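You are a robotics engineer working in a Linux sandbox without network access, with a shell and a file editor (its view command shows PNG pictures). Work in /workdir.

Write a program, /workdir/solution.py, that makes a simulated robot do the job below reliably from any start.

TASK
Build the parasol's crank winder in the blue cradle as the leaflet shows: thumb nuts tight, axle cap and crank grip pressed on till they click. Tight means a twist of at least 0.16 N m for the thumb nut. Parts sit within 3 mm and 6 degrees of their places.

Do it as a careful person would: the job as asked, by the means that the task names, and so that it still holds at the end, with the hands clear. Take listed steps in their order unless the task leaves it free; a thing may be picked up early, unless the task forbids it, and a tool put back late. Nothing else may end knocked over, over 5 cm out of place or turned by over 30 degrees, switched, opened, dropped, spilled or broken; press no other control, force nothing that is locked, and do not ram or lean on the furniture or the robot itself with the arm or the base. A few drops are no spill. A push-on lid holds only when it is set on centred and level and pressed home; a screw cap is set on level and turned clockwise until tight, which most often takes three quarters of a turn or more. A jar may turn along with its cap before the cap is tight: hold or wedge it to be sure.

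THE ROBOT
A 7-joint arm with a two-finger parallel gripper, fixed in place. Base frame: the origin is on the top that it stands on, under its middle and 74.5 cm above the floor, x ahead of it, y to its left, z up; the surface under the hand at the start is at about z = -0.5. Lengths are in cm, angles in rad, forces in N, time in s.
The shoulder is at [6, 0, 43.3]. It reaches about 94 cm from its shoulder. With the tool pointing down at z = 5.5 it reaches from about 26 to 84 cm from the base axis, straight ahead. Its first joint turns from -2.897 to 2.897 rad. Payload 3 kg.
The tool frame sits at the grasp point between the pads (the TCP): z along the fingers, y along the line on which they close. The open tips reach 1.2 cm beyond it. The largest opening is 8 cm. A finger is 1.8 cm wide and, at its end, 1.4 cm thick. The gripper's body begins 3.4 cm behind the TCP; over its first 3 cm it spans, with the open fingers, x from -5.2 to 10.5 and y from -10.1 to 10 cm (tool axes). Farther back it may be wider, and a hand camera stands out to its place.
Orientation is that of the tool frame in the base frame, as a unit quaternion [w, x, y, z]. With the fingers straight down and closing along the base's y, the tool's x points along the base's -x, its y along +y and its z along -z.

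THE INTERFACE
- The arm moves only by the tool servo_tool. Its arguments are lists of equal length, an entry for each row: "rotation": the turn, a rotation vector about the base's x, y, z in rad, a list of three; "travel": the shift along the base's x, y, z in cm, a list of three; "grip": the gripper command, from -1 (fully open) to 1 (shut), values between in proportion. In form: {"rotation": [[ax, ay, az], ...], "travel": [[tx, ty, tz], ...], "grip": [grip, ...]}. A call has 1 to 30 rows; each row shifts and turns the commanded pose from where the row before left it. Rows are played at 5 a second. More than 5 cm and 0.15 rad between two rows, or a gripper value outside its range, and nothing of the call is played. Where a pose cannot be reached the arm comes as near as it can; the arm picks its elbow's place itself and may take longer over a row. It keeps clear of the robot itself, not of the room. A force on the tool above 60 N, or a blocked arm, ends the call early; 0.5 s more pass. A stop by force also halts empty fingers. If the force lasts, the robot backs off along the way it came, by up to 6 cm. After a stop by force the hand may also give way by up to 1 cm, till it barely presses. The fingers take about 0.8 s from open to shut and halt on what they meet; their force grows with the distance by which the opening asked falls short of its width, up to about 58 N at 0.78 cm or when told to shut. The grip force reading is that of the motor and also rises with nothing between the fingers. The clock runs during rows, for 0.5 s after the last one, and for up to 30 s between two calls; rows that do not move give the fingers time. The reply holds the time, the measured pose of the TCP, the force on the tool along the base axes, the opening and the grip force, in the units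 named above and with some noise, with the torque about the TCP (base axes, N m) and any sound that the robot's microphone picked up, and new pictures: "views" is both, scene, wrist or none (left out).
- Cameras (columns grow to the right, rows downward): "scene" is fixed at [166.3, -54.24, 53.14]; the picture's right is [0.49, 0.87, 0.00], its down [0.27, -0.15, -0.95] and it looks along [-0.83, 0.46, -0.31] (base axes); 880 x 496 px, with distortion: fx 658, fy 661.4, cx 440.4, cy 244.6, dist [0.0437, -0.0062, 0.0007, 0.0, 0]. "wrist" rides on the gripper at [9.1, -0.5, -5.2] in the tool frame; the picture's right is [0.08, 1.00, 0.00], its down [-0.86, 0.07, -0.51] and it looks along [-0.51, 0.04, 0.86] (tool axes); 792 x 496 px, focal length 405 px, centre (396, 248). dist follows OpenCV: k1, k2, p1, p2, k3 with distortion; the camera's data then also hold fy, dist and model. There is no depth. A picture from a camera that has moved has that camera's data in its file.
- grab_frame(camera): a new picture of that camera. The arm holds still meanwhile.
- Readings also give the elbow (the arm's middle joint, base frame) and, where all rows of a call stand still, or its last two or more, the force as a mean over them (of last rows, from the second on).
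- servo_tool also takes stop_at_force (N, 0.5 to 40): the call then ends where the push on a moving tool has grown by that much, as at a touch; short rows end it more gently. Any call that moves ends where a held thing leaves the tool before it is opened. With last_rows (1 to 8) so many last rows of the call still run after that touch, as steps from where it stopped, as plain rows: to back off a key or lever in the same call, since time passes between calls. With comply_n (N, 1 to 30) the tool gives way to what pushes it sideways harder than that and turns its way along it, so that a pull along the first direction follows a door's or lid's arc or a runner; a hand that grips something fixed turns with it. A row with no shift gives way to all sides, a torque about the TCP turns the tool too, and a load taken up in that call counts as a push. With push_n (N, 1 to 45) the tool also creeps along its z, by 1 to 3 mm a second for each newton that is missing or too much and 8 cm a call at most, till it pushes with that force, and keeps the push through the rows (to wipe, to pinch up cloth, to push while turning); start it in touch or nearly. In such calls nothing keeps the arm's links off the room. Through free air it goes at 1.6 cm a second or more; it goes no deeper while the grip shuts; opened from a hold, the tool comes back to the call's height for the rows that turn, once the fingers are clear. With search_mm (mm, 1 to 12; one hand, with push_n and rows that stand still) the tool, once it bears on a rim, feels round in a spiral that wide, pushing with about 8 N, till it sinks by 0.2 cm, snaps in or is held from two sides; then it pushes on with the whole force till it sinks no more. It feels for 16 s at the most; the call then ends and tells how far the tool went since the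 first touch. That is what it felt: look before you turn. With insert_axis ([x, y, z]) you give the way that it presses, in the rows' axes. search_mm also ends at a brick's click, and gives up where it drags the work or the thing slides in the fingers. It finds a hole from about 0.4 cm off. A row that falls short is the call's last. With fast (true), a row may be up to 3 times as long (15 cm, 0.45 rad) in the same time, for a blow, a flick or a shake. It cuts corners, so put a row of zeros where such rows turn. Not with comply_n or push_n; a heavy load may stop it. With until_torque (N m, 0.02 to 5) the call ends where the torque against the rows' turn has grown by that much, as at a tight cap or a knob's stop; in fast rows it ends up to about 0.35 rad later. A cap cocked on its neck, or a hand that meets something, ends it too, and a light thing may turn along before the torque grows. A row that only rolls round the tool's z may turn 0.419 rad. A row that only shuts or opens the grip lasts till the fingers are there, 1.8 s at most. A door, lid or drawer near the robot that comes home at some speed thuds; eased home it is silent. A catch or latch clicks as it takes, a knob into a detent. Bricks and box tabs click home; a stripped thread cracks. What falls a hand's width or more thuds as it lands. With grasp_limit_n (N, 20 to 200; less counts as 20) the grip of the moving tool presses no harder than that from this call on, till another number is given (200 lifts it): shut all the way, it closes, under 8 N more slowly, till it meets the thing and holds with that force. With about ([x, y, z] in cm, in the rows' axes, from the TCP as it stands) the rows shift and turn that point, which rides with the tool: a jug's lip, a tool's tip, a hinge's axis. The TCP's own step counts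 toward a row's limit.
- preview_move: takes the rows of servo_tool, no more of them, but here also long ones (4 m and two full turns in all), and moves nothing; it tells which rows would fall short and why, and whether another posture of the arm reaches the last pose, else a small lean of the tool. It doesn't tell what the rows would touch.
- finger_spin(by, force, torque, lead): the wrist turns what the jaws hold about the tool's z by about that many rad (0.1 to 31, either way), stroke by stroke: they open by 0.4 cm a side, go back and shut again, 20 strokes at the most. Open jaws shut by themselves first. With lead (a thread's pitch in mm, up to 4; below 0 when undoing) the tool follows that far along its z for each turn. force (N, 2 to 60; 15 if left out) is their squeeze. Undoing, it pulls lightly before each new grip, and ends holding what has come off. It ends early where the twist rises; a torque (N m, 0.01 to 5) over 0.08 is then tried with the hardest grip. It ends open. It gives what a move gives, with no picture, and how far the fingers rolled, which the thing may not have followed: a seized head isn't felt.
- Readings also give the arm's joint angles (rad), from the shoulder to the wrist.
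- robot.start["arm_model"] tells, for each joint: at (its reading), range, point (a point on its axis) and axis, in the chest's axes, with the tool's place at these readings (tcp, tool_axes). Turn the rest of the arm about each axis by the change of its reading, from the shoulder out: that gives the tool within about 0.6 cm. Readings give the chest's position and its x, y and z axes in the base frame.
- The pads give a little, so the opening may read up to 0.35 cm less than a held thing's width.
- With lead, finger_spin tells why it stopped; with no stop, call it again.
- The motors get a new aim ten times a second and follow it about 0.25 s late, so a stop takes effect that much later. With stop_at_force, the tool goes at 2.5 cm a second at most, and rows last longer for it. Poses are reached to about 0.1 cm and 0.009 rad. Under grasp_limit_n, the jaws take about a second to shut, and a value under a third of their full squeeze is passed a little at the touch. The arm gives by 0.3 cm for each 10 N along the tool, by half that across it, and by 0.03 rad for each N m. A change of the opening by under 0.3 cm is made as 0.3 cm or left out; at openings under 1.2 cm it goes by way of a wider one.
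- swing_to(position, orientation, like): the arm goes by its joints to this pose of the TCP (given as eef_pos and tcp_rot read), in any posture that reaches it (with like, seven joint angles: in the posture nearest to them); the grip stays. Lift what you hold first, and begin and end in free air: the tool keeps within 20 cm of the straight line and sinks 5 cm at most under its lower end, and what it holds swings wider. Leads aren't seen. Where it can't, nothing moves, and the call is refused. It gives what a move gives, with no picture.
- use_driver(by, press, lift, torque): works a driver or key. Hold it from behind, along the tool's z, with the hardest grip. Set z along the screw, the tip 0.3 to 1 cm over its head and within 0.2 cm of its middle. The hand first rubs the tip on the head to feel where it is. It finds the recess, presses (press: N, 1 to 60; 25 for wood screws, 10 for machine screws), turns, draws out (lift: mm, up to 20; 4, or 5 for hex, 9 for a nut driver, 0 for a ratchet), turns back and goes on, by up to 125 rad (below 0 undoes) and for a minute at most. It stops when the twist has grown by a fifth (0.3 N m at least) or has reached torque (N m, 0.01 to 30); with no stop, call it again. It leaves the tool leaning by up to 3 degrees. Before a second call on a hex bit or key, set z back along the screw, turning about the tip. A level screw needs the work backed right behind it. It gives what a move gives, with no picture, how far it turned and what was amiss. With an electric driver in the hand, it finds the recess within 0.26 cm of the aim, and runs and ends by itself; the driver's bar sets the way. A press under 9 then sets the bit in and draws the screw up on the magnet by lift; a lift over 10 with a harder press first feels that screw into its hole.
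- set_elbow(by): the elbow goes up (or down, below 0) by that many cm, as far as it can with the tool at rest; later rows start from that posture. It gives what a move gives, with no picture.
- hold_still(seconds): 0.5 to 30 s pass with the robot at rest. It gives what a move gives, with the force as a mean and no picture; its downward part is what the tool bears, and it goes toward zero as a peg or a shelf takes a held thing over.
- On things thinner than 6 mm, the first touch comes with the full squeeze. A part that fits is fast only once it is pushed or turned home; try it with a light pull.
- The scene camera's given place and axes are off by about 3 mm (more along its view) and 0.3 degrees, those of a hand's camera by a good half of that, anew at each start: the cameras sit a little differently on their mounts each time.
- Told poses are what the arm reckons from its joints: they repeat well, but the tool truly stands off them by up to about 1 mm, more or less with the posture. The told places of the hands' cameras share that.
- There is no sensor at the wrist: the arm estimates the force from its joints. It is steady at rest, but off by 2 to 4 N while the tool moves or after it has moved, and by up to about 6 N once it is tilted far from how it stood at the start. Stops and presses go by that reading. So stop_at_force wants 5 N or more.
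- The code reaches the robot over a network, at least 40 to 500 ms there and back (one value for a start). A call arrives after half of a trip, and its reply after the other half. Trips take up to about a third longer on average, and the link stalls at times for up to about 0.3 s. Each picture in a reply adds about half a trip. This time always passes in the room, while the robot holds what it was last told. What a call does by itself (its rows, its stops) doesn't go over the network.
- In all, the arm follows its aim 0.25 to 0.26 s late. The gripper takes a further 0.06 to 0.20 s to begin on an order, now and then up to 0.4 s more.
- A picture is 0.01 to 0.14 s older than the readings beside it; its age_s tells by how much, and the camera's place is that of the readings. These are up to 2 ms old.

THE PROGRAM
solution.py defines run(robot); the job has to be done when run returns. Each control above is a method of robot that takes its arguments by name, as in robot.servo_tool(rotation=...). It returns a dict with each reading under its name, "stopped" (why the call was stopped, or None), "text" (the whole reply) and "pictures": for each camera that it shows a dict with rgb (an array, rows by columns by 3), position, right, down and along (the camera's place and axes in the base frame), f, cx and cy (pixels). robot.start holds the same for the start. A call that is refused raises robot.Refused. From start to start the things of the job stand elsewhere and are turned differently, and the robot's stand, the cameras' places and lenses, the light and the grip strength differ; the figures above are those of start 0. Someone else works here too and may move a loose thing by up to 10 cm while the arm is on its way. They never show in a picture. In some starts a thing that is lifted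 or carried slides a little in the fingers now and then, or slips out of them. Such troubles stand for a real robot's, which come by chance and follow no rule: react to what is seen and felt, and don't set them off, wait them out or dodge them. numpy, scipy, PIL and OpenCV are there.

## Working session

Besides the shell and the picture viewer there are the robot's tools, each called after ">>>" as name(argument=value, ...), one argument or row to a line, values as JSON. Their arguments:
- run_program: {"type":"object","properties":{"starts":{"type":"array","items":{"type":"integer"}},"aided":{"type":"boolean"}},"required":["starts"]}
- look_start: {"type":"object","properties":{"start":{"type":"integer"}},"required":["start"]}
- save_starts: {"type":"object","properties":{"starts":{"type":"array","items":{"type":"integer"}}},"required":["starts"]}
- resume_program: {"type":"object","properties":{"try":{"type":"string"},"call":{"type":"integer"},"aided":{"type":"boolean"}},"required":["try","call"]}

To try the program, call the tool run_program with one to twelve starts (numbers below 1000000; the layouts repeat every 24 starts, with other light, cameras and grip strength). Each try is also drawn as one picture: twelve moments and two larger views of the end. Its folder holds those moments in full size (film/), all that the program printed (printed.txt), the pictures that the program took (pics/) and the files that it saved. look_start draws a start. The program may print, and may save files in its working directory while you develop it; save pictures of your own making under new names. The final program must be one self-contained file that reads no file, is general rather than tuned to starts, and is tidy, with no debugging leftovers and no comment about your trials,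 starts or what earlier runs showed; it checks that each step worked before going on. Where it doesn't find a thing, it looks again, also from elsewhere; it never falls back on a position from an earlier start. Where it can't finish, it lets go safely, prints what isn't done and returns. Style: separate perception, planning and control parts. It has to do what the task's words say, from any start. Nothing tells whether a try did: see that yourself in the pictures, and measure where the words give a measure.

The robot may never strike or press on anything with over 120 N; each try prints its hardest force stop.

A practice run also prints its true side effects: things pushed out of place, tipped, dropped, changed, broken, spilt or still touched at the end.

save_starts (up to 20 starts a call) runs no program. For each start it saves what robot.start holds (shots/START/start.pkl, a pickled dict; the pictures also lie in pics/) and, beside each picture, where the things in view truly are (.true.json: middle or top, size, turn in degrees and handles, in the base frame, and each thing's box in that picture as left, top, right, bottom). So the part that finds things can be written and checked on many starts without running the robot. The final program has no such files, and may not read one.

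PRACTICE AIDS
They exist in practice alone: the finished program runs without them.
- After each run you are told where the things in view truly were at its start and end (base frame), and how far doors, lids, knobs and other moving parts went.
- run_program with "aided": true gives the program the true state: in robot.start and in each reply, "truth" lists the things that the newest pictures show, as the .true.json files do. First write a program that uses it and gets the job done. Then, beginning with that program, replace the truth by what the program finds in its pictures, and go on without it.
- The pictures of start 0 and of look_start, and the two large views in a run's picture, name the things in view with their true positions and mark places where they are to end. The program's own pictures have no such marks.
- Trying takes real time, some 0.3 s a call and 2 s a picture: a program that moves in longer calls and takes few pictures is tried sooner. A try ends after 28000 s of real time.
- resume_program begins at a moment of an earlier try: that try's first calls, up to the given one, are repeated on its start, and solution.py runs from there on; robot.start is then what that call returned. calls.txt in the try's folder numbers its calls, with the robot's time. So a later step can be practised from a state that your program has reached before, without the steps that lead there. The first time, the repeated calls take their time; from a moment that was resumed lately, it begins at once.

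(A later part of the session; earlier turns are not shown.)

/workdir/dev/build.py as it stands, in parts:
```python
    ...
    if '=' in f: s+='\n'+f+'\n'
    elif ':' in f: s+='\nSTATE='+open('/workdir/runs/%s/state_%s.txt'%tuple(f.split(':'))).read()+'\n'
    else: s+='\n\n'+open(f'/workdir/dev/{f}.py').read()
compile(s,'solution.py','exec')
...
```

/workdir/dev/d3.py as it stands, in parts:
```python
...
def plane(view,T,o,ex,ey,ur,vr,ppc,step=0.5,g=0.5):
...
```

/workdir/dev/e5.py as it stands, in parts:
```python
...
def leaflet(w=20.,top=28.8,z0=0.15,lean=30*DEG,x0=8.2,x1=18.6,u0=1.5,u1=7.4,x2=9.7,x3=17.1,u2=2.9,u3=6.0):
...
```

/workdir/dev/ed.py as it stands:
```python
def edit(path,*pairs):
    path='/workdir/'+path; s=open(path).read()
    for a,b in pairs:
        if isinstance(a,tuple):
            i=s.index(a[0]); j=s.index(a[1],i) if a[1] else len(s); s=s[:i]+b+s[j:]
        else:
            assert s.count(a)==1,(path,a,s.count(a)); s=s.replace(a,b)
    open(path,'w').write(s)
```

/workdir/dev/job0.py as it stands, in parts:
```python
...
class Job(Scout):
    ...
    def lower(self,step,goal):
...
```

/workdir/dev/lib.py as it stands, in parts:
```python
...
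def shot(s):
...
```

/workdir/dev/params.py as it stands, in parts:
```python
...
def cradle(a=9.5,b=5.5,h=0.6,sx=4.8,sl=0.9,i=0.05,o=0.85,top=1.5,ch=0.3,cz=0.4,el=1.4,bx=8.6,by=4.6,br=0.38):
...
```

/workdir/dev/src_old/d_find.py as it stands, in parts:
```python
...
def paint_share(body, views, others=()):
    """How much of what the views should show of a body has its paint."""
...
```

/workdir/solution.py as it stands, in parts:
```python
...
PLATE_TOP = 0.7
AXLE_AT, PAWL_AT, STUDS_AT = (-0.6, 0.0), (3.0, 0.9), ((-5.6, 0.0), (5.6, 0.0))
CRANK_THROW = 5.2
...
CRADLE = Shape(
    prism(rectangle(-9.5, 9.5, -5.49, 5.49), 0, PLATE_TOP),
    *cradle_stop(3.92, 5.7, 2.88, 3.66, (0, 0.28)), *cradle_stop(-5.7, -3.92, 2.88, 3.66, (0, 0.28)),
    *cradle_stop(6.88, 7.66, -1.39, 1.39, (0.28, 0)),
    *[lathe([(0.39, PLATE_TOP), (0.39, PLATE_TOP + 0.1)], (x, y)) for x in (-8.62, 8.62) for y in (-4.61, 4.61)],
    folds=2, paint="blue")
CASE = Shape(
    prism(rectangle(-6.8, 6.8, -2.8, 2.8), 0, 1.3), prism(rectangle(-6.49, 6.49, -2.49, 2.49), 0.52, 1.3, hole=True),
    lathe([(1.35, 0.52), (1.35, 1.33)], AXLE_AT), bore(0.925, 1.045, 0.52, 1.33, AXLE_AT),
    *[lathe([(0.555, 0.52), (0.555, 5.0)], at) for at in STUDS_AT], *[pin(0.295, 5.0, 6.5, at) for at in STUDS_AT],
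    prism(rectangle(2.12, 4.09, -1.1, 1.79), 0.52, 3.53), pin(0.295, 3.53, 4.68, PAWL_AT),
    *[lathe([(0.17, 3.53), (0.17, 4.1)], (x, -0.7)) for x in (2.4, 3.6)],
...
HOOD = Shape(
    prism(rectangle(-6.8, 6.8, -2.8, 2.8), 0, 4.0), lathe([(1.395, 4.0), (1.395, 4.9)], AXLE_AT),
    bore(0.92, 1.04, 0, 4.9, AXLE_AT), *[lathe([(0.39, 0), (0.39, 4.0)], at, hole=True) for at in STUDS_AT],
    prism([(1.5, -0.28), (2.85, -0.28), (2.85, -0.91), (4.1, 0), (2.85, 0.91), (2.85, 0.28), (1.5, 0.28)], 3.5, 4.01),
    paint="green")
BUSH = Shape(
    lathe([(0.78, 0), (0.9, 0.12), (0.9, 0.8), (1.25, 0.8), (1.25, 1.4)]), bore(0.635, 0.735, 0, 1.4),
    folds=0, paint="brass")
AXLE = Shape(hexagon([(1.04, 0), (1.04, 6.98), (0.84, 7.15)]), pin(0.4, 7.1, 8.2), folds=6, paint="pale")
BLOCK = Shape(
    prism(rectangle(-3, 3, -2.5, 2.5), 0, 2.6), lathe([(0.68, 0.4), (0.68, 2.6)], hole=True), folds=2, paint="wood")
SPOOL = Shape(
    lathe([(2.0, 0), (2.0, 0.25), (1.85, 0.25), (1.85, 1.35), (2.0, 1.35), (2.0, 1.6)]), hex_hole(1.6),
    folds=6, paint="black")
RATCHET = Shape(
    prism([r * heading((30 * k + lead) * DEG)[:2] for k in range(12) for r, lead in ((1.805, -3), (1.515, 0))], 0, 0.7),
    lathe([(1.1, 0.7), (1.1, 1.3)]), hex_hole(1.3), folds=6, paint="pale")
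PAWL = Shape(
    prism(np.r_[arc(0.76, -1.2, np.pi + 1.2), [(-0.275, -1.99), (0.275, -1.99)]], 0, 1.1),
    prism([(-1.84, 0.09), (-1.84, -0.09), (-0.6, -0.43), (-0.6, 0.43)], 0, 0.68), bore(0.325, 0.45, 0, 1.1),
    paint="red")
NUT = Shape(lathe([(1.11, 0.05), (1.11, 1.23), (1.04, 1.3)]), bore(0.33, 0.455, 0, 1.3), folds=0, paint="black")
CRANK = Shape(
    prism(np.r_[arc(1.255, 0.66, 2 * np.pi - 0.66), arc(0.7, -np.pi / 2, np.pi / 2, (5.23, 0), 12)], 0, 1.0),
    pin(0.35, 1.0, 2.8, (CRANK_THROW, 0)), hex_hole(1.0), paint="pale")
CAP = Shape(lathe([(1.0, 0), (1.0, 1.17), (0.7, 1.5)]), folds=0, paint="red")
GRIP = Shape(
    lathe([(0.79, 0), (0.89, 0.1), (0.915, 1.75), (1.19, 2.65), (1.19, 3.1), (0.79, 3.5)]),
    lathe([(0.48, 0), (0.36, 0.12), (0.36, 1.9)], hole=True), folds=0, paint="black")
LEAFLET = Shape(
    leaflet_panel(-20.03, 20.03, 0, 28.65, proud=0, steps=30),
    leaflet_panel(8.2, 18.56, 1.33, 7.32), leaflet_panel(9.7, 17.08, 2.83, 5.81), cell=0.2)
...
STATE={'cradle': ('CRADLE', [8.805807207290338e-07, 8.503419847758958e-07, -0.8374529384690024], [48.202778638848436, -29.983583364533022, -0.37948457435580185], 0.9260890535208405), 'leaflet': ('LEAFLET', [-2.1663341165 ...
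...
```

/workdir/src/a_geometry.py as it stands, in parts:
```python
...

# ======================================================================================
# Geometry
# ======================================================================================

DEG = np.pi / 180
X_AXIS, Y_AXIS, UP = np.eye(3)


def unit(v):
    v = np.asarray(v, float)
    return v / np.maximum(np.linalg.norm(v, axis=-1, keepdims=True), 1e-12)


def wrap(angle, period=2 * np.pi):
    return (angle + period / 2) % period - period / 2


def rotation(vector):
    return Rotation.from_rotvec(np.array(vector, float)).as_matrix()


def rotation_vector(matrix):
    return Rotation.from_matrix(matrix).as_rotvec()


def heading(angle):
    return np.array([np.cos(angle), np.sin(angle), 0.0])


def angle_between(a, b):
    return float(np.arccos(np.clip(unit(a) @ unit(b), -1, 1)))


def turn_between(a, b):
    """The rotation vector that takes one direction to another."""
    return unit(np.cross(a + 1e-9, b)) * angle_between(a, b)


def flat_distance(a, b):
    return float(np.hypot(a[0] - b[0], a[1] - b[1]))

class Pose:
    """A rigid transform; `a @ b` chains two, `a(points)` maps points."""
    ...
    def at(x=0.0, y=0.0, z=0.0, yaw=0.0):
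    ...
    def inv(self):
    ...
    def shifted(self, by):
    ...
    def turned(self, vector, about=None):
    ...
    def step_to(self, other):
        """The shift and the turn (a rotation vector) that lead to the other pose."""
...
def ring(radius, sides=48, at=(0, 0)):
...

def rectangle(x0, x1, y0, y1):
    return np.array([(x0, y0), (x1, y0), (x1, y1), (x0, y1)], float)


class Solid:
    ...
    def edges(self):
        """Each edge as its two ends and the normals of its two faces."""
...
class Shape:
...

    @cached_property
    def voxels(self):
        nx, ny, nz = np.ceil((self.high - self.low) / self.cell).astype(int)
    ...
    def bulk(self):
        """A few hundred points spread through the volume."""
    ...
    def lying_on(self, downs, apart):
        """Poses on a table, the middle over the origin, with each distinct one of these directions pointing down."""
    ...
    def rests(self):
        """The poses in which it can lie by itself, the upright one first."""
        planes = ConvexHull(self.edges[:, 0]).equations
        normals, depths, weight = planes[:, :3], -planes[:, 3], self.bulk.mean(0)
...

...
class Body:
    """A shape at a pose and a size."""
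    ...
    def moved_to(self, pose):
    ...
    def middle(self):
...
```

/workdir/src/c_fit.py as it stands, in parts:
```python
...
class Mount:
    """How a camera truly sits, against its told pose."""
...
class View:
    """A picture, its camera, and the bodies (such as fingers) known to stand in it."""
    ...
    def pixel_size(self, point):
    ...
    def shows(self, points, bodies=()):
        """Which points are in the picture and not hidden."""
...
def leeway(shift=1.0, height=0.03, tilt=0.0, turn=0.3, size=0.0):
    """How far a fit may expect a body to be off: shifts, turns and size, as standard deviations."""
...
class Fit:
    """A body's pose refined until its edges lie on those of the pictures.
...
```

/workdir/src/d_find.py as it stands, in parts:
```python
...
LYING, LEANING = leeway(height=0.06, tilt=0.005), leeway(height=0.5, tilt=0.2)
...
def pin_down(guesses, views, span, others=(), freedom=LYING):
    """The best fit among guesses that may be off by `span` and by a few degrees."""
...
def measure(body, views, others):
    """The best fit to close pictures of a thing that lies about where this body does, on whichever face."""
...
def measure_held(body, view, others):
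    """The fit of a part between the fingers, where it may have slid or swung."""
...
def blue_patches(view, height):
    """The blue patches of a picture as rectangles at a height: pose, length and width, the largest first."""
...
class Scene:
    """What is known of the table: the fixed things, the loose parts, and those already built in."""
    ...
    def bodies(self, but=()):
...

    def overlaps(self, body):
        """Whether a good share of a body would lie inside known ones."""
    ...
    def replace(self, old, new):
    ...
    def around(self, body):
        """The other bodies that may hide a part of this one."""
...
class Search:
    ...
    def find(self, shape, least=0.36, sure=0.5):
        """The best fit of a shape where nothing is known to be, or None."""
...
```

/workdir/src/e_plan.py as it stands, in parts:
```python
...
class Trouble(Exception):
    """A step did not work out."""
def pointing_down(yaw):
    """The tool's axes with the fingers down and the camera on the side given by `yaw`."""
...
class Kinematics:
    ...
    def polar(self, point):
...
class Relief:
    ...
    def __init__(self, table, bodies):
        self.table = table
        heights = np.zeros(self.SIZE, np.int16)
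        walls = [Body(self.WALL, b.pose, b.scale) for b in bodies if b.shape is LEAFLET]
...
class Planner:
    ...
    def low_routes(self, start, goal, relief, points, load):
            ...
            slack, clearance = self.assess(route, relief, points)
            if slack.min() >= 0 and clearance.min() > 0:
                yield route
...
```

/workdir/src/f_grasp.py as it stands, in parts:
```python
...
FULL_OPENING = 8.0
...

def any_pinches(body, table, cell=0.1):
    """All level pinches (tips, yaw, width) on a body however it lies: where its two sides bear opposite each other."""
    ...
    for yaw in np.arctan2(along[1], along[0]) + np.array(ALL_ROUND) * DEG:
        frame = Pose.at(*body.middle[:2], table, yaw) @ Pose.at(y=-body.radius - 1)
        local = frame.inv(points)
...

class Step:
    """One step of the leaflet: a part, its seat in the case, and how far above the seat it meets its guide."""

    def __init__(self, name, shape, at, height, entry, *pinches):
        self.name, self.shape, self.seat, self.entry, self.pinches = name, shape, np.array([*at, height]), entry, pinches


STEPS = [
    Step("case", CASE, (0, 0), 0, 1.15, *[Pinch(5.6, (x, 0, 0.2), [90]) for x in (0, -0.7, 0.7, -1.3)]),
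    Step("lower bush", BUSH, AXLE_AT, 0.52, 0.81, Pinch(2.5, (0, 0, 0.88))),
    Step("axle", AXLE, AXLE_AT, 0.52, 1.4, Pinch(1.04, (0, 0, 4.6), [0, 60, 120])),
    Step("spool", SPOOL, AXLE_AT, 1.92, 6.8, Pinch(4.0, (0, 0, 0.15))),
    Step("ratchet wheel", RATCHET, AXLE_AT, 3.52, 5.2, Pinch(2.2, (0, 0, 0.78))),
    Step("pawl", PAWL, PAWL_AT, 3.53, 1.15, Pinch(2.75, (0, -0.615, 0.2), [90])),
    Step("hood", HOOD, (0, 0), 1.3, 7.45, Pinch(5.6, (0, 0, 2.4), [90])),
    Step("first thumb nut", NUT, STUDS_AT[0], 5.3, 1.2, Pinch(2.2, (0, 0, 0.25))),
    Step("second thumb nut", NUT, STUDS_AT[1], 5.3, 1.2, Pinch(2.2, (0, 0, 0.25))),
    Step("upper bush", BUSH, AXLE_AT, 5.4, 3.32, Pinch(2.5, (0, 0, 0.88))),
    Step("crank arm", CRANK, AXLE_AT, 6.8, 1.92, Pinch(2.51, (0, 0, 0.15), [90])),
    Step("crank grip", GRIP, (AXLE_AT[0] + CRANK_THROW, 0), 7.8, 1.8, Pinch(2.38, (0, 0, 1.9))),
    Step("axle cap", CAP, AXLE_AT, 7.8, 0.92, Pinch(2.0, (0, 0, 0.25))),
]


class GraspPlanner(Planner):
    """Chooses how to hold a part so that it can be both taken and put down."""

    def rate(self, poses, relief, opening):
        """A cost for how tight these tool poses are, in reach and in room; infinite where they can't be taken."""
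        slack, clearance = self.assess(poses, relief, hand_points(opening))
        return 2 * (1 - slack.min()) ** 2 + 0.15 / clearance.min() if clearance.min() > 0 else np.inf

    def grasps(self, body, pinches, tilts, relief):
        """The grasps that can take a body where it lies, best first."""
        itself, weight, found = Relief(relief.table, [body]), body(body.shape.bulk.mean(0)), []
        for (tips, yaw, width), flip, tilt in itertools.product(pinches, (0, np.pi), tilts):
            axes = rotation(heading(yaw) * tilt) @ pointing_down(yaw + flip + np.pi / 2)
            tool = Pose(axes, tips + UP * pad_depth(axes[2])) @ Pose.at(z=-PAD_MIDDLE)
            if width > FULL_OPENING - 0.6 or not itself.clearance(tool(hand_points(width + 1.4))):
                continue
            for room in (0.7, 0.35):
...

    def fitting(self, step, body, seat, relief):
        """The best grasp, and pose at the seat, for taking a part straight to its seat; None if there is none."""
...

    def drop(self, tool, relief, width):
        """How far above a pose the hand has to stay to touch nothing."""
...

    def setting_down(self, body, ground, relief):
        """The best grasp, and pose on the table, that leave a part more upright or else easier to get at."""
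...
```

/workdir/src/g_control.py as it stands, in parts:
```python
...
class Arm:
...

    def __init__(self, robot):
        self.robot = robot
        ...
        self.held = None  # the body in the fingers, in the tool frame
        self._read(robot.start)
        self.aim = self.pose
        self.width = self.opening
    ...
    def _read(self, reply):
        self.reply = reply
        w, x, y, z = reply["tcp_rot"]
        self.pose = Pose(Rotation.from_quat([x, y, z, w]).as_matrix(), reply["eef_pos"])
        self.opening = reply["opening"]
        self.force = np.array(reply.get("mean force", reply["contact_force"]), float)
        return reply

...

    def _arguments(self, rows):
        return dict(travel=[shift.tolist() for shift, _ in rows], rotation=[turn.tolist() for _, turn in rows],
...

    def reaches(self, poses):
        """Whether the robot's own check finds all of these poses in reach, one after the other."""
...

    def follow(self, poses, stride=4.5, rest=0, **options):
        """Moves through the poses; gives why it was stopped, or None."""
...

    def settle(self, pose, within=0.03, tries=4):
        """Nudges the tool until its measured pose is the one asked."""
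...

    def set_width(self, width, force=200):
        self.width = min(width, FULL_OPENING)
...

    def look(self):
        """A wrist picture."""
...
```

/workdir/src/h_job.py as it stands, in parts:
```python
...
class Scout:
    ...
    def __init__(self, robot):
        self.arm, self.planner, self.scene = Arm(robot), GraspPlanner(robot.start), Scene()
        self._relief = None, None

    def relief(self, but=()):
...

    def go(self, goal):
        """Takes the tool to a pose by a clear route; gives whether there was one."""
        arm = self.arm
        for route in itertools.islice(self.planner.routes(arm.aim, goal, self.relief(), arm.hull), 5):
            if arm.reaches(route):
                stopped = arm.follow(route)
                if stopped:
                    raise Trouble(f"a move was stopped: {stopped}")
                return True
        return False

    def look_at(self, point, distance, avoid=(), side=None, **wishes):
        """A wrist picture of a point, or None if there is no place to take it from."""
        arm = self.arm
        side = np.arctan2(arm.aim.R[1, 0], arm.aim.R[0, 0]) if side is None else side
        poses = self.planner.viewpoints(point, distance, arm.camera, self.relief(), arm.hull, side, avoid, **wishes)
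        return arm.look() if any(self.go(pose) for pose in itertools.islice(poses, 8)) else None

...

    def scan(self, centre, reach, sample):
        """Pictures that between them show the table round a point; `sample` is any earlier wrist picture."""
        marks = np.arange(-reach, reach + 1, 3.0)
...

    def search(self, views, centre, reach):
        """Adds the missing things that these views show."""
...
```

```bash
cd /workdir && python3 - <<'E'
import sys; sys.path.insert(0,'/workdir/dev')
from ed import edit
edit('src/a_geometry.py',
(("        planes = ConvexHull(self.edges[:, 0]).equations","    @cached_property\n    def leanings"),'''        hull = ConvexHull(self.edges[:, 0] - self.bulk.mean(0))
        stable = [plane[:3] for plane in hull.equations
                  if (hull.points @ cone(plane[:3], 5 * DEG).T).max(0).min() > -plane[3] - 0.005]
        return self.lying_on(np.array(stable), 12 * DEG)

'''),
('''def rectangle(''','''def cone(axis, angle, count=8):
    """Directions all round an axis, at an angle to it."""
    return np.c_[ring(np.sin(angle), count), np.full(count, np.cos(angle))] @ rotation(turn_between(UP, axis)).T


def rectangle('''),
("return unit(np.cross(a + 1e-9, b))","return unit(np.cross(a, b) + (1e-9, 0, 0))"))
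edit('src/e_plan.py',("if slack.min() >= 0 and clearance.min() > 0:","if slack.min() >= 0 and clearance[np.argmax(clearance > 0):].min() > 0:"))
edit('src/f_grasp.py',
("def any_pinches(body, table, cell=0.1):","def any_pinches(body, cell=0.1):"),
("Pose.at(*body.middle[:2], table, yaw)","Pose.at(*body.middle[:2], body.lowest, yaw)"),
(("class Step:","class GraspPlanner"),'''class Step:
    """One step of the leaflet: a part and its seat on an earlier one, its host.

    The part meets its guide `entry` above the seat; one that is screwed or pressed on comes to rest `short` of it.
    """

    def __init__(self, name, shape, host, seat, entry, *pinches, short=0.0):
        self.name, self.shape, self.host, self.seat = name, shape, host, np.array(seat)
        self.entry, self.pinches, self.short = entry, pinches, short
        self.slender = shape in (AXLE, GRIP)  # better taken lying than stood up on the table

    def ways_down(self):
        """Directions in the part that may point down as it is put aside, and how awkwardly each leaves it."""
        shape, downs, costs = self.shape, [], []
        for rest in shape.rests:
            down, spins = -rest.R[2], shape.folds or 36
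            too_wide = np.ptp(shape.edges[:, 0] @ np.cross(down, UP)) > FULL_OPENING - 1.5 and not self.slender
            cost = 8 * abs(angle_between(down, -UP) - self.slender * np.pi / 2) + 8 * too_wide
            for spin, lean in itertools.product(range(spins), np.array([0, 10, 20]) * DEG):
                leaning = cone(rotation(UP * 2 * np.pi * spin / spins) @ down, lean, 16 if lean else 1)
                downs.extend(leaning), costs.extend([cost + 12 * lean] * len(leaning))
        return np.array(downs), np.array(costs)


STEPS = [
    Step("case", CASE, CRADLE, (0, 0, PLATE_TOP), 1.15, *[Pinch(5.6, (x, 0, 0.2), [90]) for x in (0, -0.7, 0.7, -1.3)]),
    Step("lower bush", BUSH, CASE, (*AXLE_AT, 0.6), 0.8, Pinch(2.5, (0, 0, 0.88))),
    Step("axle", AXLE, CASE, (*AXLE_AT, 0.6), 1.4, Pinch(1.04, (0, 0, 4.6), [0, 60, 120])),
    Step("spool", SPOOL, CASE, (*AXLE_AT, 2.0), 6.8, Pinch(4.0, (0, 0, 0.15))),
    Step("ratchet wheel", RATCHET, CASE, (*AXLE_AT, 3.6), 5.2, Pinch(2.2, (0, 0, 0.78))),
    Step("pawl", PAWL, CASE, (*PAWL_AT, 3.61), 1.15, Pinch(2.75, (0, -0.615, 0.2), [90])),
    Step("hood", HOOD, CASE, (0, 0, 1.4), 7.4, Pinch(5.6, (0, 0, 2.5), [90])),
    Step("first thumb nut", NUT, CASE, (*STUDS_AT[0], 5.4), 1.1, Pinch(2.2, (0, 0, 0.2)), short=0.6),
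    Step("second thumb nut", NUT, CASE, (*STUDS_AT[1], 5.4), 1.1, Pinch(2.2, (0, 0, 0.2)), short=0.6),
    Step("upper bush", BUSH, HOOD, (*AXLE_AT, 4.1), 3.3, Pinch(2.5, (0, 0, 0.88))),
    Step("crank arm", CRANK, HOOD, (*AXLE_AT, 5.5), 1.9, Pinch(2.51, (0, 0, 0.15), [90])),
    Step("axle cap", CAP, HOOD, (*AXLE_AT, 6.5), 0.9, Pinch(2.0, (0, 0, 0.2)), short=0.35),
    Step("crank grip", GRIP, CRANK, (CRANK_THROW, 0, 1.0), 1.8, Pinch(2.38, (0, 0, 1.9)), short=0.35),
]


'''),
(("    def grasps(self","        itself, weight"),'''    def grasps(self, body, relief, pinches=None):
        """The grasps that can take a body where it lies, best first: these pinches from above, or else any."""
        pinches, tilts = (any_pinches(body), TILTS) if pinches is None else (pinches, [0])
'''),
(("    def fitting(self","    def drop(self"),'''    def fittings(self, step, body, seat, relief):
        """Grasps that take a part straight to its seat, each with the part's pose there, best first."""
        if body.tilt < 8 * DEG:
            grasps = self.grasps(body, relief, [place for pinch in step.pinches for place in pinch.on(body)])
        else:
            grasps = self.grasps(body, relief) if step.slender else []
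        turns, found = step.shape.folds or 24, []
        for grasp in grasps:
            slant = angle_between(grasp.hold.axis, -UP)
            for goal in [seat @ Pose.at(yaw=2 * np.pi * k / turns) for k in range(turns) if slant < 70 * DEG]:
                tool = goal @ grasp.hold
                drop = self.drop(step, tool, relief, grasp.width)
                cost = self.rate([tool.shifted(UP * z) for z in (drop, step.entry + 2)], relief, grasp.width + 0.8)
                found.append((grasp.cost + cost + drop + 2 * slant ** 2, grasp, goal))
        return [(grasp, goal) for cost, grasp, goal in sorted(found, key=lambda option: option[0]) if cost < np.inf]

'''),
(("    def drop(self","        heights = np"),'''    def drop(self, step, tool, relief, width):
        """How far above its seat a part that slides down the axle must be let go, for the hand to touch nothing."""
        if step.entry < 5:
            return 0.0
'''),
(("    def setting_down(self",None),'''    def settings_down(self, step, body, grasps, ground, relief):
        """Grasps, each with a pose on the table, that leave a part more upright or easier to get at, best first."""
        downs, awkwardness = step.ways_down()
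        corners = body.shape.edges[:, 0] * body.scale
        depths, options = (corners[ConvexHull(corners).vertices] @ downs.T).max(0), []
        for grasp in grasps:
            hand = grasp.hold(hand_points(grasp.width + 1))
            fall = np.maximum((hand[ConvexHull(hand).vertices] @ downs.T).max(0) + 0.08 - depths, 0)
            _, sideways, ahead = (downs @ grasp.hold.R).T
            costs = grasp.cost + awkwardness + 6 * fall + 6 * np.abs(sideways) + 1 - ahead
            costs[(ahead < np.cos(56 * DEG)) | (fall > 0.7)] = np.inf
            k = np.argmin(costs)
            axes = rotation(turn_between(downs[k], -UP))
            place = [*(-body.scale * axes @ body.shape.middle)[:2], depths[k] + fall[k]]
            options.append((costs[k], grasp, Pose(axes, place)))
        spots = list(itertools.islice(self.free_spots(body, ground, relief), 4))
        for (cost, grasp, pose), spot in itertools.product(sorted(options, key=lambda option: option[0])[:80], spots):
            goals = [Pose.at(*spot, yaw) @ pose for yaw in np.arange(0, 360, 20) * DEG]
            costs = [self.rate([(goal @ grasp.hold).shifted(UP * z) for z in (0, 6)], relief, grasp.width + 1)
                     for goal in goals]
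            if cost + min(costs) < np.inf:
                yield grasp, goals[np.argmin(costs)]
'''))
edit('src/g_control.py',
("        self._read(robot.start)\n","        self.clicked = False\n        self._read(robot.start)\n"),
("        self.reply = reply\n",""),
('''        self.force = np.array(reply.get("mean force", reply["contact_force"]), float)
''','''        self.clicked |= "click" in str(reply.get("heard"))
'''),
(("    def _arguments(self","    def reaches"),'''    def _arguments(self, rows, widths=None):
        widths = np.full(len(rows), self.width) if widths is None else np.array(widths)
        return dict(travel=[shift.tolist() for shift, _ in rows], rotation=[turn.tolist() for _, turn in rows],
                    grip=np.clip(1 - 2 * widths / FULL_OPENING, -1, 1).tolist())

'''),
(("    def follow(self","    def settle"),'''    def follow(self, poses, stride=4.5, **options):
        """Moves through the poses, by at most `stride` in each row; gives why it was stopped, or None."""
        rows, stopped = self._rows(poses, stride), None
        while rows and not stopped:
            stopped = self._read(self.robot.servo_tool(**self._arguments(rows[:30]), **options))["stopped"]
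            rows = rows[30:]
        self.aim = self.pose if stopped else poses[-1]
        if self.held and ("left the tool" in str(stopped) or self.opening < self.EMPTY):
            raise Trouble("it slipped out of the fingers")
        return stopped

    def move(self, poses, gently=False):
        """Moves through poses where nothing should be in the way; `gently` is slow, and stops at a touch."""
        stopped = self.follow(poses, 0.5, stop_at_force=14) if gently else self.follow(poses)
        if stopped:
            raise Trouble(f"a move was {stopped}")

    def feel(self, pose, force):
        """Creeps toward a pose until the tool is there or is pushed back with this force."""
        self.follow([pose], 0.2, stop_at_force=force)

    def feel_for_hole(self):
        self.follow([self.aim] * 2, push_n=10, search_mm=3, insert_axis=[0, 0, -1])
        self.aim = self.pose

'''),
(("    def set_width","    def look(self"),'''    def set_width(self, width):
        """Opens or shuts the fingers, with their full force; gives the opening."""
        self.width = min(width, FULL_OPENING)
        self._read(self.robot.servo_tool(**self._arguments([self.STILL]), grasp_limit_n=200))
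        return self.opening

    def twirl(self, rolls, advance):
        """One quick clockwise stroke on a free-running nut, with a grip so light that it slips when the nut seats."""
        forth, back = ([(np.zeros(3), self.aim.axis * self.ROLL * way)] * rolls for way in (1, -1))
        rows = [self.STILL, (self.aim.axis * advance, np.zeros(3)), *forth, self.STILL, *back]
        widths = [0] * (rolls + 2) + [self.width] * (rolls + 1)
        stopped = self._read(self.robot.servo_tool(**self._arguments(rows, widths), grasp_limit_n=20))["stopped"]
        self.aim = self.pose if stopped else self.aim @ Pose.at(z=advance)
        if stopped:
            raise Trouble(f"a stroke was {stopped}")

    def tighten(self, torque, pitch):
        """Turns a nut on until it holds against this torque; gives whether it did."""
        reply = self._read(self.robot.finger_spin(by=20, force=20, torque=torque, lead=10 * pitch))
        self.aim, self.width = self.pose, self.opening
        return "rose to the torque" in str(reply["stopped"])

'''),
('''    def __init__(self, robot):''','''    STILL = np.zeros(3), np.zeros(3)
    ROLL = 0.4  # the turn of one row that only rolls the tool
    EMPTY = 0.25  # shut fingers that hold something are open by more than this

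    def __init__(self, robot):'''))
edit('src/h_job.py',
("        self._relief = None, None\n","        self.last_seen = None  # where a thing was that has since gone missing\n        self._relief = None, None\n"),
(("    def go(self","    def look_at"),'''    def go(self, goal):
        """Takes the tool to a pose by a clear route, slowly where that is tight; gives whether there was one."""
        arm, planner, relief, hull = self.arm, self.planner, self.relief(), self.arm.hull
        low = planner.low_routes(arm.aim, goal, relief, hull, arm.held(arm.held.shape.bulk)) if arm.held else ()
        for route in itertools.chain(itertools.islice(low, 3), itertools.islice(planner.routes(arm.aim, goal, relief, hull), 5)):
            if arm.reaches(route):
                tight = relief.clearance(np.array([pose(hull) for pose in [arm.aim, *route]])) < 1
                for gently, leg in itertools.groupby(zip(tight[:-1] | tight[1:], route), key=lambda pair: pair[0]):
                    arm.move([pose for _, pose in leg], gently)
                return True
        return False

    def travel(self, goal):
        if not self.go(goal):
            raise Trouble("no clear route was found")

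'''),
("    def scan(self, centre, reach, sample):\n        \"\"\"Pictures that between them show the table round a point; `sample` is any earlier wrist picture.\"\"\"","    def scan(self, centre, reach, sample):\n        \"\"\"Pictures that between them show the table round a point; `sample` is any wrist picture.\"\"\""),
(("    def search(self",None),'''    def search(self, views, centre, reach, kind=Search):
        """Adds the missing things that these views show; gives whether all are known now."""
        scene = self.scene
        search = kind(views, scene, centre, reach, self.possible)
        for shape in self.missing():
            fit = shape in self.missing() and search.find(shape)
            note("search", kind.__name__, nm(shape), fit and (fit.score, pp(fit.body.pose)))
            scene.loose += [fit.body] if fit else []
            if fit and shape is BLOCK and AXLE in self.missing():
                scene.loose.append(Body(AXLE, fit.body.pose.shifted(UP * 0.4 * scene.scale), scene.scale))
        return not self.missing()

    def survey(self):
        views = self.overview()
        views += self.measure_cradle(views)
        centre = self.scene.cradle.middle
        for reach in (50, 70):
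            views += self.scan(centre, reach, views[0])
            if self.search(views, centre, reach + 10):
                return

    def seek(self):
        """Looks for what is missing: round the place where it was last seen, then farther and farther off."""
        centre = self.scene.cradle.middle
        near, self.last_seen = centre if self.last_seen is None else np.r_[self.last_seen[:2], centre[2]], None
        self.arm.width = FULL_OPENING
        views = self.look_around(near, 27, 3, lowest=14)
        if views and (self.search(views, near, 25) or self.search(views, near, 14, FallenSearch)):
            return
        views += [self.arm.look()]
        views += self.scan(near, 30, views[-1])
        if self.search(views, near, 40) or self.search(self.look_around(centre, 22, 4, lowest=12), centre, 14, FallenSearch):
            return
        self.search(views + self.scan(centre, 70, views[-1]), centre, 80)

    def forget(self, body):
        note("forget", nm(body.shape))
        self.scene.loose.remove(body)
        self.last_seen = body.middle

    def notice_moves(self, view):
        """Forgets the loose things that a picture should show but doesn't."""
        for body in list(self.scene.loose):
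            others = self.scene.around(body)
            shown = view.shows(body(body.shape.bulk), [*others, *view.blockers]).mean()
            if shown > 0.8 and view.pixel_size(body.middle) < 0.09 and paint_share(body, [view], others) < 0.1:
                self.forget(body)

    def locate(self, shape):
        """A loose part, measured from close by, and the pictures that show it."""
        scene = self.scene
        if self.last_seen is not None or all(body.shape is not shape for body in scene.loose):
            self.seek()
        body = next((body for body in reversed(scene.loose) if body.shape is shape), None)
        if not body:
            raise Trouble("it was not found")
        self.arm.width = FULL_OPENING
        views = self.look_around(body.middle, 12 + 1.2 * body.radius, 2, lowest=6)
        if not views:
            raise Trouble("it can't be seen from close by")
        fit = measure(body, views, scene.around(body))
        note("measure", fit.score, fit.support, "moved", (fit.body.middle - body.middle).round(2), "tilt", fit.body.tilt / DEG, "low", fit.body.lowest - scene.table)
        if fit.score < 0.33:
            self.forget(body)
            raise Trouble("it is not where it was seen")
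        body = scene.replace(body, fit.body)
        for view in views:
            self.notice_moves(view)
        if self.last_seen is not None:
            raise Trouble("something near it has moved")
        return body, views

    def refresh(self, shape, views):
        """Measures a part of the winder, or the cradle, anew."""
        body = self.scene.fixed(shape)
        freedom = leeway(shift=0.1, height=0.05 if len(views) > 1 else 0.01, turn=0.06 if shape is CRANK else 0.01)
        fit = Fit(body, views, freedom, self.scene.around(body), tolerances=(4, 3, 2, 1.2, 0.8, 0.6))
        note("  host", nm(shape), fit.support, fit.count, fit.moved[:3].round(2), fit.moved[5] / DEG)
        if fit.support > 0.3:
            self.scene.replace(body, fit.body)
'''))
edit('src/d_find.py',('''    def overlaps(self''','''    def fixed(self, shape):
        return next(body for body in (self.cradle, *self.built) if body.shape is shape)

    def overlaps(self'''))
open('/workdir/src/i_build.py','w').write('''# ======================================================================================
# The job: building
# ======================================================================================

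NUT_PITCH, NUT_TORQUE = 0.1, 0.28
TRIES = 14


class Builder(Scout):
    """Fits the parts one by one, checks each, and tries again where something went wrong."""

    def __init__(self, robot):
        super().__init__(robot)
        self.bad_grasps = []  # tool poses at which taking a part has failed

    def seat(self, step):
        host = self.scene.fixed(step.host)
        return Pose.at(*host(step.seat), host.pose.yaw)

    def sits(self, step, body, short=0.0):
        """Whether a part is on its guide, and no more than `short` above its seat."""
        off, folds = self.seat(step).inv @ body.pose, body.shape.folds
        turn = wrap(off.yaw, 2 * np.pi / folds) if folds else 0
        play = 3 * DEG if body.shape in (SPOOL, RATCHET) else 0
        return (np.hypot(*off.t[:2]) < 0.25 and -0.4 < off.t[2] < short * body.scale + 0.2
                and body.tilt < 4 * DEG and abs(turn) < 4 * DEG + play)

    def choose(self, body, options):
        """The first grasp and goal that the robot's own check finds in reach, or None."""
        kinematics = self.planner.kinematics

        def in_reach(tool):
            return self.arm.reaches(kinematics.blend([kinematics.unroll(self.arm.aim), kinematics.unroll(tool)]))

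        def untried(tool):
            return all(np.linalg.norm(tool.step_to(bad)) > 0.4 for bad in self.bad_grasps)

        options = ((grasp, goal) for grasp, goal in options if untried(body.pose @ grasp.hold))
        for grasp, goal in itertools.islice(options, 20):
            if not in_reach(body.pose @ grasp.hold):
                self.bad_grasps.append(body.pose @ grasp.hold)
            elif in_reach(goal @ grasp.hold):
                return grasp, goal
        return None

    def take(self, body, grasp, views):
        """Looks once more from right above the part, then shuts the fingers on it."""
        arm, scene = self.arm, self.scene
        arm.width = grasp.opening
        self.bad_grasps.append(body.pose @ grasp.hold)
        self.travel(hover_over(body.pose @ grasp.hold, body))
        view = arm.look()
        self.notice_moves(view)
        if self.last_seen is not None:
            self.bad_grasps.pop()
            raise Trouble("something has moved")
        body = scene.replace(body, Fit(body, [view, view, *views], LYING, scene.around(body)).body)
        tool = body.pose @ grasp.hold
        arm.move([tool @ Pose.at(z=-0.4)], gently=True)
        arm.settle(tool @ Pose.at(z=-0.4), within=0.07, tries=2)
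        arm.feel(tool, 7)
        opening = arm.set_width(0)
        note("closed", opening, "want", grasp.width, pp(tool.inv @ arm.pose))
        if not grasp.width - 0.5 < opening < grasp.width + 0.25:
            arm.set_width(grasp.opening)
            arm.move([hover_over(tool, body)], gently=True)
            raise Trouble("the fingers did not get a proper hold")
        self.bad_grasps.pop()
        scene.loose.remove(body)
        arm.held = body.moved_to(grasp.hold.inv.shifted(arm.pose.inv(tool.t) * (1, 0, 1)))

    def release(self):
        """Opens the fingers and draws them back; gives the part."""
        arm, body = self.arm, self.arm.load[0]
        self.scene.loose.append(body)
        arm.held = None
        arm.set_width(arm.opening + 0.9)
        arm.follow([hover_over(arm.aim, body)], stride=1.0)
        return body

    def ways_aside(self, step, body, grasps):
        ground = np.array([b.middle for b in self.scene.bodies()] + self.places)
        return self.planner.settings_down(step, body, grasps, ground, self.relief([body]))

    def put_down(self, tool):
        self.travel(tool.shifted(1.3 * UP))
        self.arm.feel(tool.shifted(-0.3 * UP), 8)
        note("down", (self.arm.pose.t - tool.t).round(2))
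        self.release()

    def empty_hand(self, step):
        """After a mishap: sets down what is still held, or remembers where it was lost."""
        arm = self.arm
        if arm.held and arm.set_width(0) < arm.EMPTY:
            self.last_seen, arm.held = arm.pose.t, None
        if arm.held:
            grasp = Grasp(arm.held.pose.inv, arm.opening, 0, 0)
            _, goal = next(self.ways_aside(step, arm.load[0], [grasp]), (None, None))
            if not goal:
                raise Trouble("there is no place to set it down")
            self.put_down(goal @ grasp.hold)

    def line_up(self, step, turn):
        """Brings the held part just over its guide, by a picture of both; gives the tool's pose at the seat."""
        arm, entry = self.arm, step.entry * self.scene.scale

        def seated():
            return self.seat(step) @ Pose.at(yaw=turn) @ arm.held.pose.inv

        for _ in range(3):
            self.travel(seated().shifted(UP * (entry + 1.2)))
            view, expected = arm.look(), seated()
            fit = measure_held(arm.load[0], view, self.scene.built)
            note("held", fit.support, fit.count, pp(arm.pose.inv @ fit.body.pose @ arm.held.pose.inv))
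            arm.held, view.blockers[1] = fit.body.moved_to(arm.pose.inv @ fit.body.pose), fit.body
            self.refresh(step.host, [view])
            if np.linalg.norm(expected.step_to(seated()), axis=1) @ (1, 3) < 0.5:
                arm.settle(seated().shifted(UP * (entry + 0.3)))
                return seated()
        raise Trouble("it keeps shifting in the fingers")

    def insert(self, step, goal):
        """Lowers the held part along its guide as far as it goes by a light push."""
        arm, scale = self.arm, self.scene.scale
        turn = goal.yaw - self.seat(step).yaw
        for twist in np.array([0, 0, 15, -15, 30] if step.shape in (SPOOL, RATCHET, CRANK) else [0, 0]) * DEG:
            tool = self.line_up(step, turn + twist)
            drop = self.planner.drop(step, tool, self.relief(), arm.opening)
            bottom, enough = tool.shifted(UP * (drop or -0.5)), tool.t[2] + drop + step.short * scale + 0.2
            arm.feel(bottom, 10)
            note("lowered", (arm.pose.t - tool.t).round(2), "drop", drop, arm.clicked)
            if arm.pose.t[2] > enough:
                arm.feel_for_hole()
                note("searched", (arm.pose.t - tool.t).round(2))
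                arm.feel(Pose(tool.R, [*arm.aim.t[:2], bottom.t[2]]), 25)
                note("pushed", (arm.pose.t - tool.t).round(2), arm.clicked)
            if arm.pose.t[2] <= enough:
                if twist:
                    axle = self.seat(step).t
                    arm.move([arm.aim.turned(-UP * angle, axle) for angle in (twist + np.sign(twist) * 5 * DEG, twist)])
                return
        raise Trouble("it does not go on")

    def screw(self, step, nut):
        """Runs a nut down its stud and tightens it."""
        arm, kinematics, seat = self.arm, self.planner.kinematics, self.seat(step)
        arm.width, pitch, gap = 2.2 * nut.scale + 0.75, NUT_PITCH * nut.scale, max(nut.pose.t[2] - seat.t[2], 0)
        poses = [kinematics.roll_up([*kinematics.polar(seat.t), seat.t[2] + 1.45, kinematics.mid_turn - k * arm.ROLL, 0, 0])
                 for k in np.arange(-5.5, 6)]
        clear = self.planner.assess(poses, self.relief([nut]), hand_points(arm.width))[1] > 0
        stroke = max(np.split(np.flatnonzero(clear), np.flatnonzero(np.diff(np.flatnonzero(clear)) > 1) + 1), key=len)
        if len(stroke) < 7:
            raise Trouble("there is no room to turn it")
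        start, advance = poses[stroke[0]].shifted(UP * gap), pitch * (len(stroke) - 1) * arm.ROLL / (2 * np.pi)
        self.travel(hover_over(start, nut))
        arm.move([start], gently=True)
        arm.settle(start, within=0.05, tries=2)
        for _ in range(int(min(gap, step.short * nut.scale) / advance)):
            arm.twirl(len(stroke) - 1, advance)
        note("twirled", gap, len(stroke))
        if not arm.tighten(NUT_TORQUE, pitch):
            raise Trouble("it has not come tight")

    def press(self, step, body):
        """Presses a part home with the shut fingertips, harder and harder till it clicks."""
        arm, top = self.arm, self.seat(step).t + UP * (body.shape.high[2] * body.scale + 1.2)
        tools = [Pose(pointing_down(yaw * DEG), top) for yaw in range(0, 360, 15)]
        tool = min(tools, key=lambda tool: self.planner.rate([tool], self.relief([body]), 0)
                   + 0.05 * np.linalg.norm(arm.aim.step_to(tool)[1]))
        self.travel(tool.shifted(UP * (step.short + 1.5)))
        arm.set_width(0)
        arm.settle(tool.shifted(UP * (step.short + 0.6)), within=0.06, tries=2)
        for force in (15, 28, 40):
            if not arm.clicked:
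                arm.feel(tool.shifted(-2 * UP), force)
                note("press", force, (arm.pose.t - tool.t).round(2), arm.clicked)
        if not arm.clicked:
            arm.follow([arm.aim] * 10, push_n=45)
            arm.aim = arm.pose
        arm.follow([tool.shifted(2 * UP)], stride=1.0)

    def check(self, step, body):
        """Looks at a fitted part from two sides, and counts it as built if it sits."""
        scene = self.scene
        self.arm.follow([hover_over(self.arm.aim, body)], stride=1.0) if step.shape is NUT else None
        self.arm.width = FULL_OPENING
        views = self.look_around(body.middle, 12 + 1.2 * body.radius, 2)
        self.refresh(step.host, views)
        folds, seat, others = body.shape.folds or 1, self.seat(step), scene.around(body)
        home = Fit(body.moved_to(seat), views, leeway(shift=0.05, height=0.05, turn=0.02), others)
        fit = pin_down([body.moved_to(seat.shifted(UP * z)) for z in np.arange(0, step.entry + 0.2, 0.2)], views, 0.3,
                       others, leeway(height=0.3, tilt=0.03))
        note("check", home.score, home.support, pp(seat.inv @ home.body.pose), "free", fit.score, pp(seat.inv @ fit.body.pose))
        if fit.score < max(home.score + 0.05, 0.35):
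            fit = home
        body = scene.replace(body, fit.body)
        if fit.score < 0.15 or not self.sits(step, body):
            raise Trouble("it does not sit in its place")
        scene.loose.remove(body)
        scene.built.append(body.moved_to(Pose.at(*body.pose.t, body.pose.yaw)))

    def attempt(self, step):
        """Fits a part if it can be taken straight to its seat, else makes it easier to take; gives whether it is on."""
        self.empty_hand(step)
        body, views = self.locate(step.shape)
        self.arm.clicked = False
        if not self.sits(step, body, step.short):
            relief = self.relief([body])
            direct = self.choose(body, self.planner.fittings(step, body, self.seat(step), relief))
            plan = direct or self.choose(body, self.ways_aside(step, body, self.planner.grasps(body, relief)))
            if not plan:
                raise Trouble("the fingers can't get at it")
            grasp, goal = plan
            note("direct" if direct else "aside", pp(grasp.hold), "tilt", angle_between((body.pose @ grasp.hold).axis, -UP) / DEG, pp(goal))
            self.take(body, grasp, views)
            if not direct:
                self.put_down(goal @ grasp.hold)
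                return False
            self.insert(step, goal)
            body = self.release()
        if step.shape is NUT:
            self.screw(step, body)
        elif step.short and not self.arm.clicked:
            self.press(step, body)
        self.check(step, body)
        return True

    def fit(self, step):
        for _ in range(TRIES):
            note("=====", step.name, dump(self))
            try:
                if self.attempt(step):
                    return
            except (Trouble, self.arm.robot.Refused) as trouble:
                print(f"{step.name}: {trouble}")
        self.empty_hand(step)
        raise Trouble(f"the {step.name} could not be fitted")

    def build(self):
        self.survey()
        self.places = [body.middle for body in self.scene.bodies()]
        for step in STEPS[len(self.scene.built):]:
            self.fit(step)


def run(robot):
    builder = Builder(robot)
    try:
        builder.build()
        print("The winder is built.")
    except Trouble as trouble:
        print(f"Stopped: {trouble}. Not done:", ", ".join(step.name for step in STEPS[len(builder.scene.built):]))
''')
open('/workdir/dev/dbg.py','w').write('''def _f(x): return '%.2f'%x if isinstance(x,(float,np.floating)) else ' '.join(map(_f,x)) if isinstance(x,tuple) else str(x)
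def note(*a): print('[%d p%d]'%(REC.n,REC.np),*map(_f,a))
def pp(p): return '%s r%s'%(p.t.round(2),(rotation_vector(p.R)/DEG).round(1))
SHAPES=dict(CASE=CASE,HOOD=HOOD,BLOCK=BLOCK,BUSH=BUSH,CAP=CAP,PAWL=PAWL,SPOOL=SPOOL,GRIP=GRIP,NUT=NUT,RATCHET=RATCHET,CRANK=CRANK,AXLE=AXLE,CRADLE=CRADLE,LEAFLET=LEAFLET)
def nm(s): return [k for k,v in SHAPES.items() if v is s][0]
def dump(job):
    e=lambda b:(nm(b.shape),rotation_vector(b.pose.R).tolist(),b.pose.t.tolist(),float(b.scale)); s=job.scene; a=job.arm
    st=dict(cradle=e(s.cradle),leaflet=e(s.leaflet),loose=[e(b) for b in s.loose],built=[e(b) for b in s.built],held=a.held and e(a.held),width=float(a.width),mount=(rotation_vector(a.mount.error.R).tolist(),a.mount.error.t.tolist()),aim=(rotation_vector(a.aim.R).tolist(),a.aim.t.tolist()),places=np.array(job.places).tolist(),last=None if job.last_seen is None else job.last_seen.tolist())
    n=len(REC.calls)-1+globals().get('BASE',0); open('state_%d.txt'%n,'w').write(repr(st)); return 'STATE %d'%n
if 'STATE' in globals():
    def _restore(job,st=STATE):
        d=lambda e:Body(SHAPES[e[0]],Pose(rotation(e[1]),e[2]),e[3]); s=job.scene; a=job.arm
        s.cradle,s.leaflet,s.loose,s.built=d(st['cradle']),d(st['leaflet']),[d(e) for e in st['loose']],[d(e) for e in st['built']]
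        a.held=st['held'] and d(st['held']); a.width=st['width']; a.mount.error=Pose(rotation(st['mount'][0]),st['mount'][1]); a.aim=Pose(rotation(st['aim'][0]),st['aim'][1])
        job.places=list(np.array(st['places'])); job.last_seen=st['last'] and np.array(st['last'])
    Builder.survey=_restore
''')
edit('src/i_build.py',("        self.places = [body.middle for body in self.scene.bodies()]\n",""),
("        ground = np.array([b.middle for b in self.scene.bodies()] + self.places)\n",""),("grasps, ground, self.relief","grasps, np.array(self.places), self.relief"))
edit('src/h_job.py',("""centre, reach + 10):
                return
""","""centre, reach + 10):
                break
        self.places = [body.middle for body in self.scene.bodies()]
"""),("        self.last_seen = None  #","        self.places = []  # where things stood at first: there is table between these points\n        self.last_seen = None  #"))
edit('dev/build.py',("""s+='\\nSTATE='+""","""s+='\\nBASE='+f.split(':')[1]+'\\nSTATE='+"""))
E
cat > dev/plan_all.py <<'E'
from off import *
N={'green winder case':CASE,'brass bush':BUSH,'hex axle':AXLE,'cord spool':SPOOL,'ratchet wheel':RATCHET,'red pawl':PAWL,'green hood':HOOD,'crank arm':CRANK,'thumb nut':NUT,'red axle cap':CAP,'crank grip':GRIP,'wooden axle block':BLOCK}
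print({k:len(s.rests) for k,s in SHAPES.items() if k not in('CRADLE','LEAFLET')})
for st in map(int,sys.argv[1:]):
    d,T=shot(st); LAY=pickle.load(open('/workdir/dev/layouts.pkl','rb'))[st%24]
    t=[t for t in LAY if 'case' in t['name']][0]; sc=t['size'][0]/13.6; z=t['foot_top_z'][0]
    V=[View(d['pictures'][k],Mount()) for k in('wrist','scene')]
    c=[p for v in V for p,a,b in blue_patches(v,z+0.8) if abs(a/19/sc-1)<0.15 and abs(b/11/sc-1)<0.25]
    if not c: print(st,'no cradle'); continue
    s=Scene(); t=[t for t in LAY if t['name']=='leaflet'][0]
    s.leaflet=Body(LEAFLET,Pose.at(*t['centre'][:2],z,t['yaw']*DEG)@Pose.at(y=-t['size'][1]/2),t['size'][0]/40)
    p=c[0]; p=p@Pose.at(yaw=np.pi*(p.R[:,0]@s.leaflet.pose.R[:,0]<0)); s.cradle=Body(CRADLE,p,sc)
    for t in LAY:
        if t['name'] in N:
            sh=N[t['name']]; r=sh.rests[1 if sh is GRIP else 0]
            s.loose.append(Body(sh,Pose.at(*t['centre'][:2],z+0.4*sc*(sh is AXLE),t['yaw']*DEG)@Pose(r.R,r.t*sc),sc))
    P=GraspPlanner(d); places=np.array([b.middle for b in s.bodies()]); out=[]; t0=time.time()
    for step in STEPS:
        b=[b for b in s.loose if b.shape is step.shape][-1]; h=s.fixed(step.host); seat=Pose.at(*h(step.seat),h.pose.yaw); s.loose.remove(b); rel=Relief(z,s.bodies())
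        for k in range(3):
            f=P.fittings(step,b,seat,rel)
            o=f[0] if f else next(P.settings_down(step,b,P.grasps(b,rel),places,rel),None)
            if not o: out.append(nm(b)+' STUCK'); break
            g,goal=o; held=b.moved_to(g.hold.inv); hull=np.r_[hand_points(g.width),held(b.shape.bulk)]
            a,e=b.pose@g.hold,(goal@g.hold).shifted(UP*(step.entry*sc*bool(f)+1.2))
            if not next(P.low_routes(a,e,rel,hull,held(b.shape.bulk)),None): out.append(nm(b)+(' high' if next(P.routes(a,e,rel,hull),None) else ' NOROUTE'))
            tl=lambda p:round(angle_between((p@g.hold).axis,-UP)/DEG)
            if not f or step.shape is GRIP: out.append('%s%s(%d,%d)'%(nm(b).lower(),'!'*bool(f),tl(b.pose),tl(goal)))
            if f: break
            b=b.moved_to(goal)
        else: out.append(nm(b)+' LOOP')
        s.built.append(b.moved_to(seat))
    print(st,'%.2f r%.0f'%(sc,P.kinematics.polar(p.t)[1]),s.leaflet.pose.inv(p.t)[:2].round(),'%.0fs'%(time.time()-t0),*out,flush=True)
E
python3 dev/plan_all.py $(seq 0 2 23) > /tmp/a.txt 2>&1 & python3 dev/plan_all.py $(seq 1 2 23) 2>&1 | tail -n +2; wait; cat /tmp/a.txt
```

```text
1 1.07 r44 [ -7. -22.] 20s CASE STUCK bush(14,14) HOOD STUCK grip(14,14) grip!(42,41)
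3 no cradle
5 1.08 r46 [ -0. -19.] 12s CASE STUCK NUT high nut(21,21) grip!(14,69)
7 1.07 r43 [ -1. -19.] 15s RATCHET high ratchet(14,14) hood(7,7) nut(14,14) grip!(42,41)
9 0.97 r52 [ -3. -21.] 12s bush(35,35) hood(21,21) GRIP high grip!(14,69)
11 0.93 r52 [ -3. -21.] 19s BUSH high bush(14,14) spool(14,14) pawl(7,7) grip(7,7) grip!(14,70)
13 1.07 r44 [  3. -20.] 8s CAP high cap(21,21) GRIP NOROUTE grip!(35,50)
15 1.00 r37 [ -4. -20.] 14s bush(14,14) pawl(14,14) nut(21,21) grip!(14,70)
17 0.95 r43 [ -4. -16.] 15s pawl(0,0) nut(14,14) BUSH NOROUTE bush(21,21) CRANK high crank(14,14) grip!(21,63)
19 0.94 r44 [ -6. -19.] 24s CASE STUCK spool(0,0) hood(0,0) bush(14,14) grip(14,14) grip!(14,69)
21 1.03 r46 [  4. -22.] 12s pawl(7,7) crank(21,21) grip!(28,55)
23 1.00 r44 [  1. -17.] 8s CASE STUCK GRIP high grip!(14,70)
{'CASE': 14, 'HOOD': 8, 'BLOCK': 4, 'BUSH': 5, 'CAP': 4, 'PAWL': 10, 'SPOOL': 9, 'GRIP': 4, 'NUT': 2, 'RATCHET': 4, 'CRANK': 13, 'AXLE': 3}
0 1.00 r53 [ -2. -21.] 20s CASE STUCK nut(35,35) crank(0,0) GRIP NOROUTE grip(7,7) grip!(14,70)
2 1.01 r48 [ -6. -21.] 11s pawl(0,0) hood(14,14) grip!(28,55)
4 1.07 r47 [  1. -22.] 14s ratchet(21,21) crank(14,14) grip(14,14) grip!(21,62)
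6 1.01 r50 [ -2. -21.] 15s hood(21,21) crank(7,7) CAP high cap(21,21) grip!(28,55)
8 1.00 r52 [  8. -21.] 22s bush(21,21) pawl(21,21) bush(14,14) crank(14,14) cap(35,35) GRIP NOROUTE grip!(35,48)
10 0.99 r56 [ -9. -21.] 14s CASE STUCK pawl(0,0) grip(7,7) GRIP high grip!(14,69)
12 1.08 r48 [ -2. -18.] 21s CASE STUCK pawl(0,0) HOOD STUCK crank(14,14) grip(7,7) GRIP high grip!(14,69)
14 1.06 r52 [ -7. -22.] 17s SPOOL high spool(14,14) HOOD STUCK crank(28,28) grip(0,0) GRIP high grip!(14,70)
16 no cradle
18 1.07 r48 [ -0. -17.] 14s bush(14,14) cap(14,14) grip!(35,48)
20 1.07 r48 [ -0. -21.] 20s hood(35,35) nut(14,14) crank(0,0) grip(7,7) grip!(42,41)
22 0.97 r52 [  2. -20.] 14s case(21,21) bush(14,14) nut(14,14) GRIP NOROUTE grip!(21,62)
```

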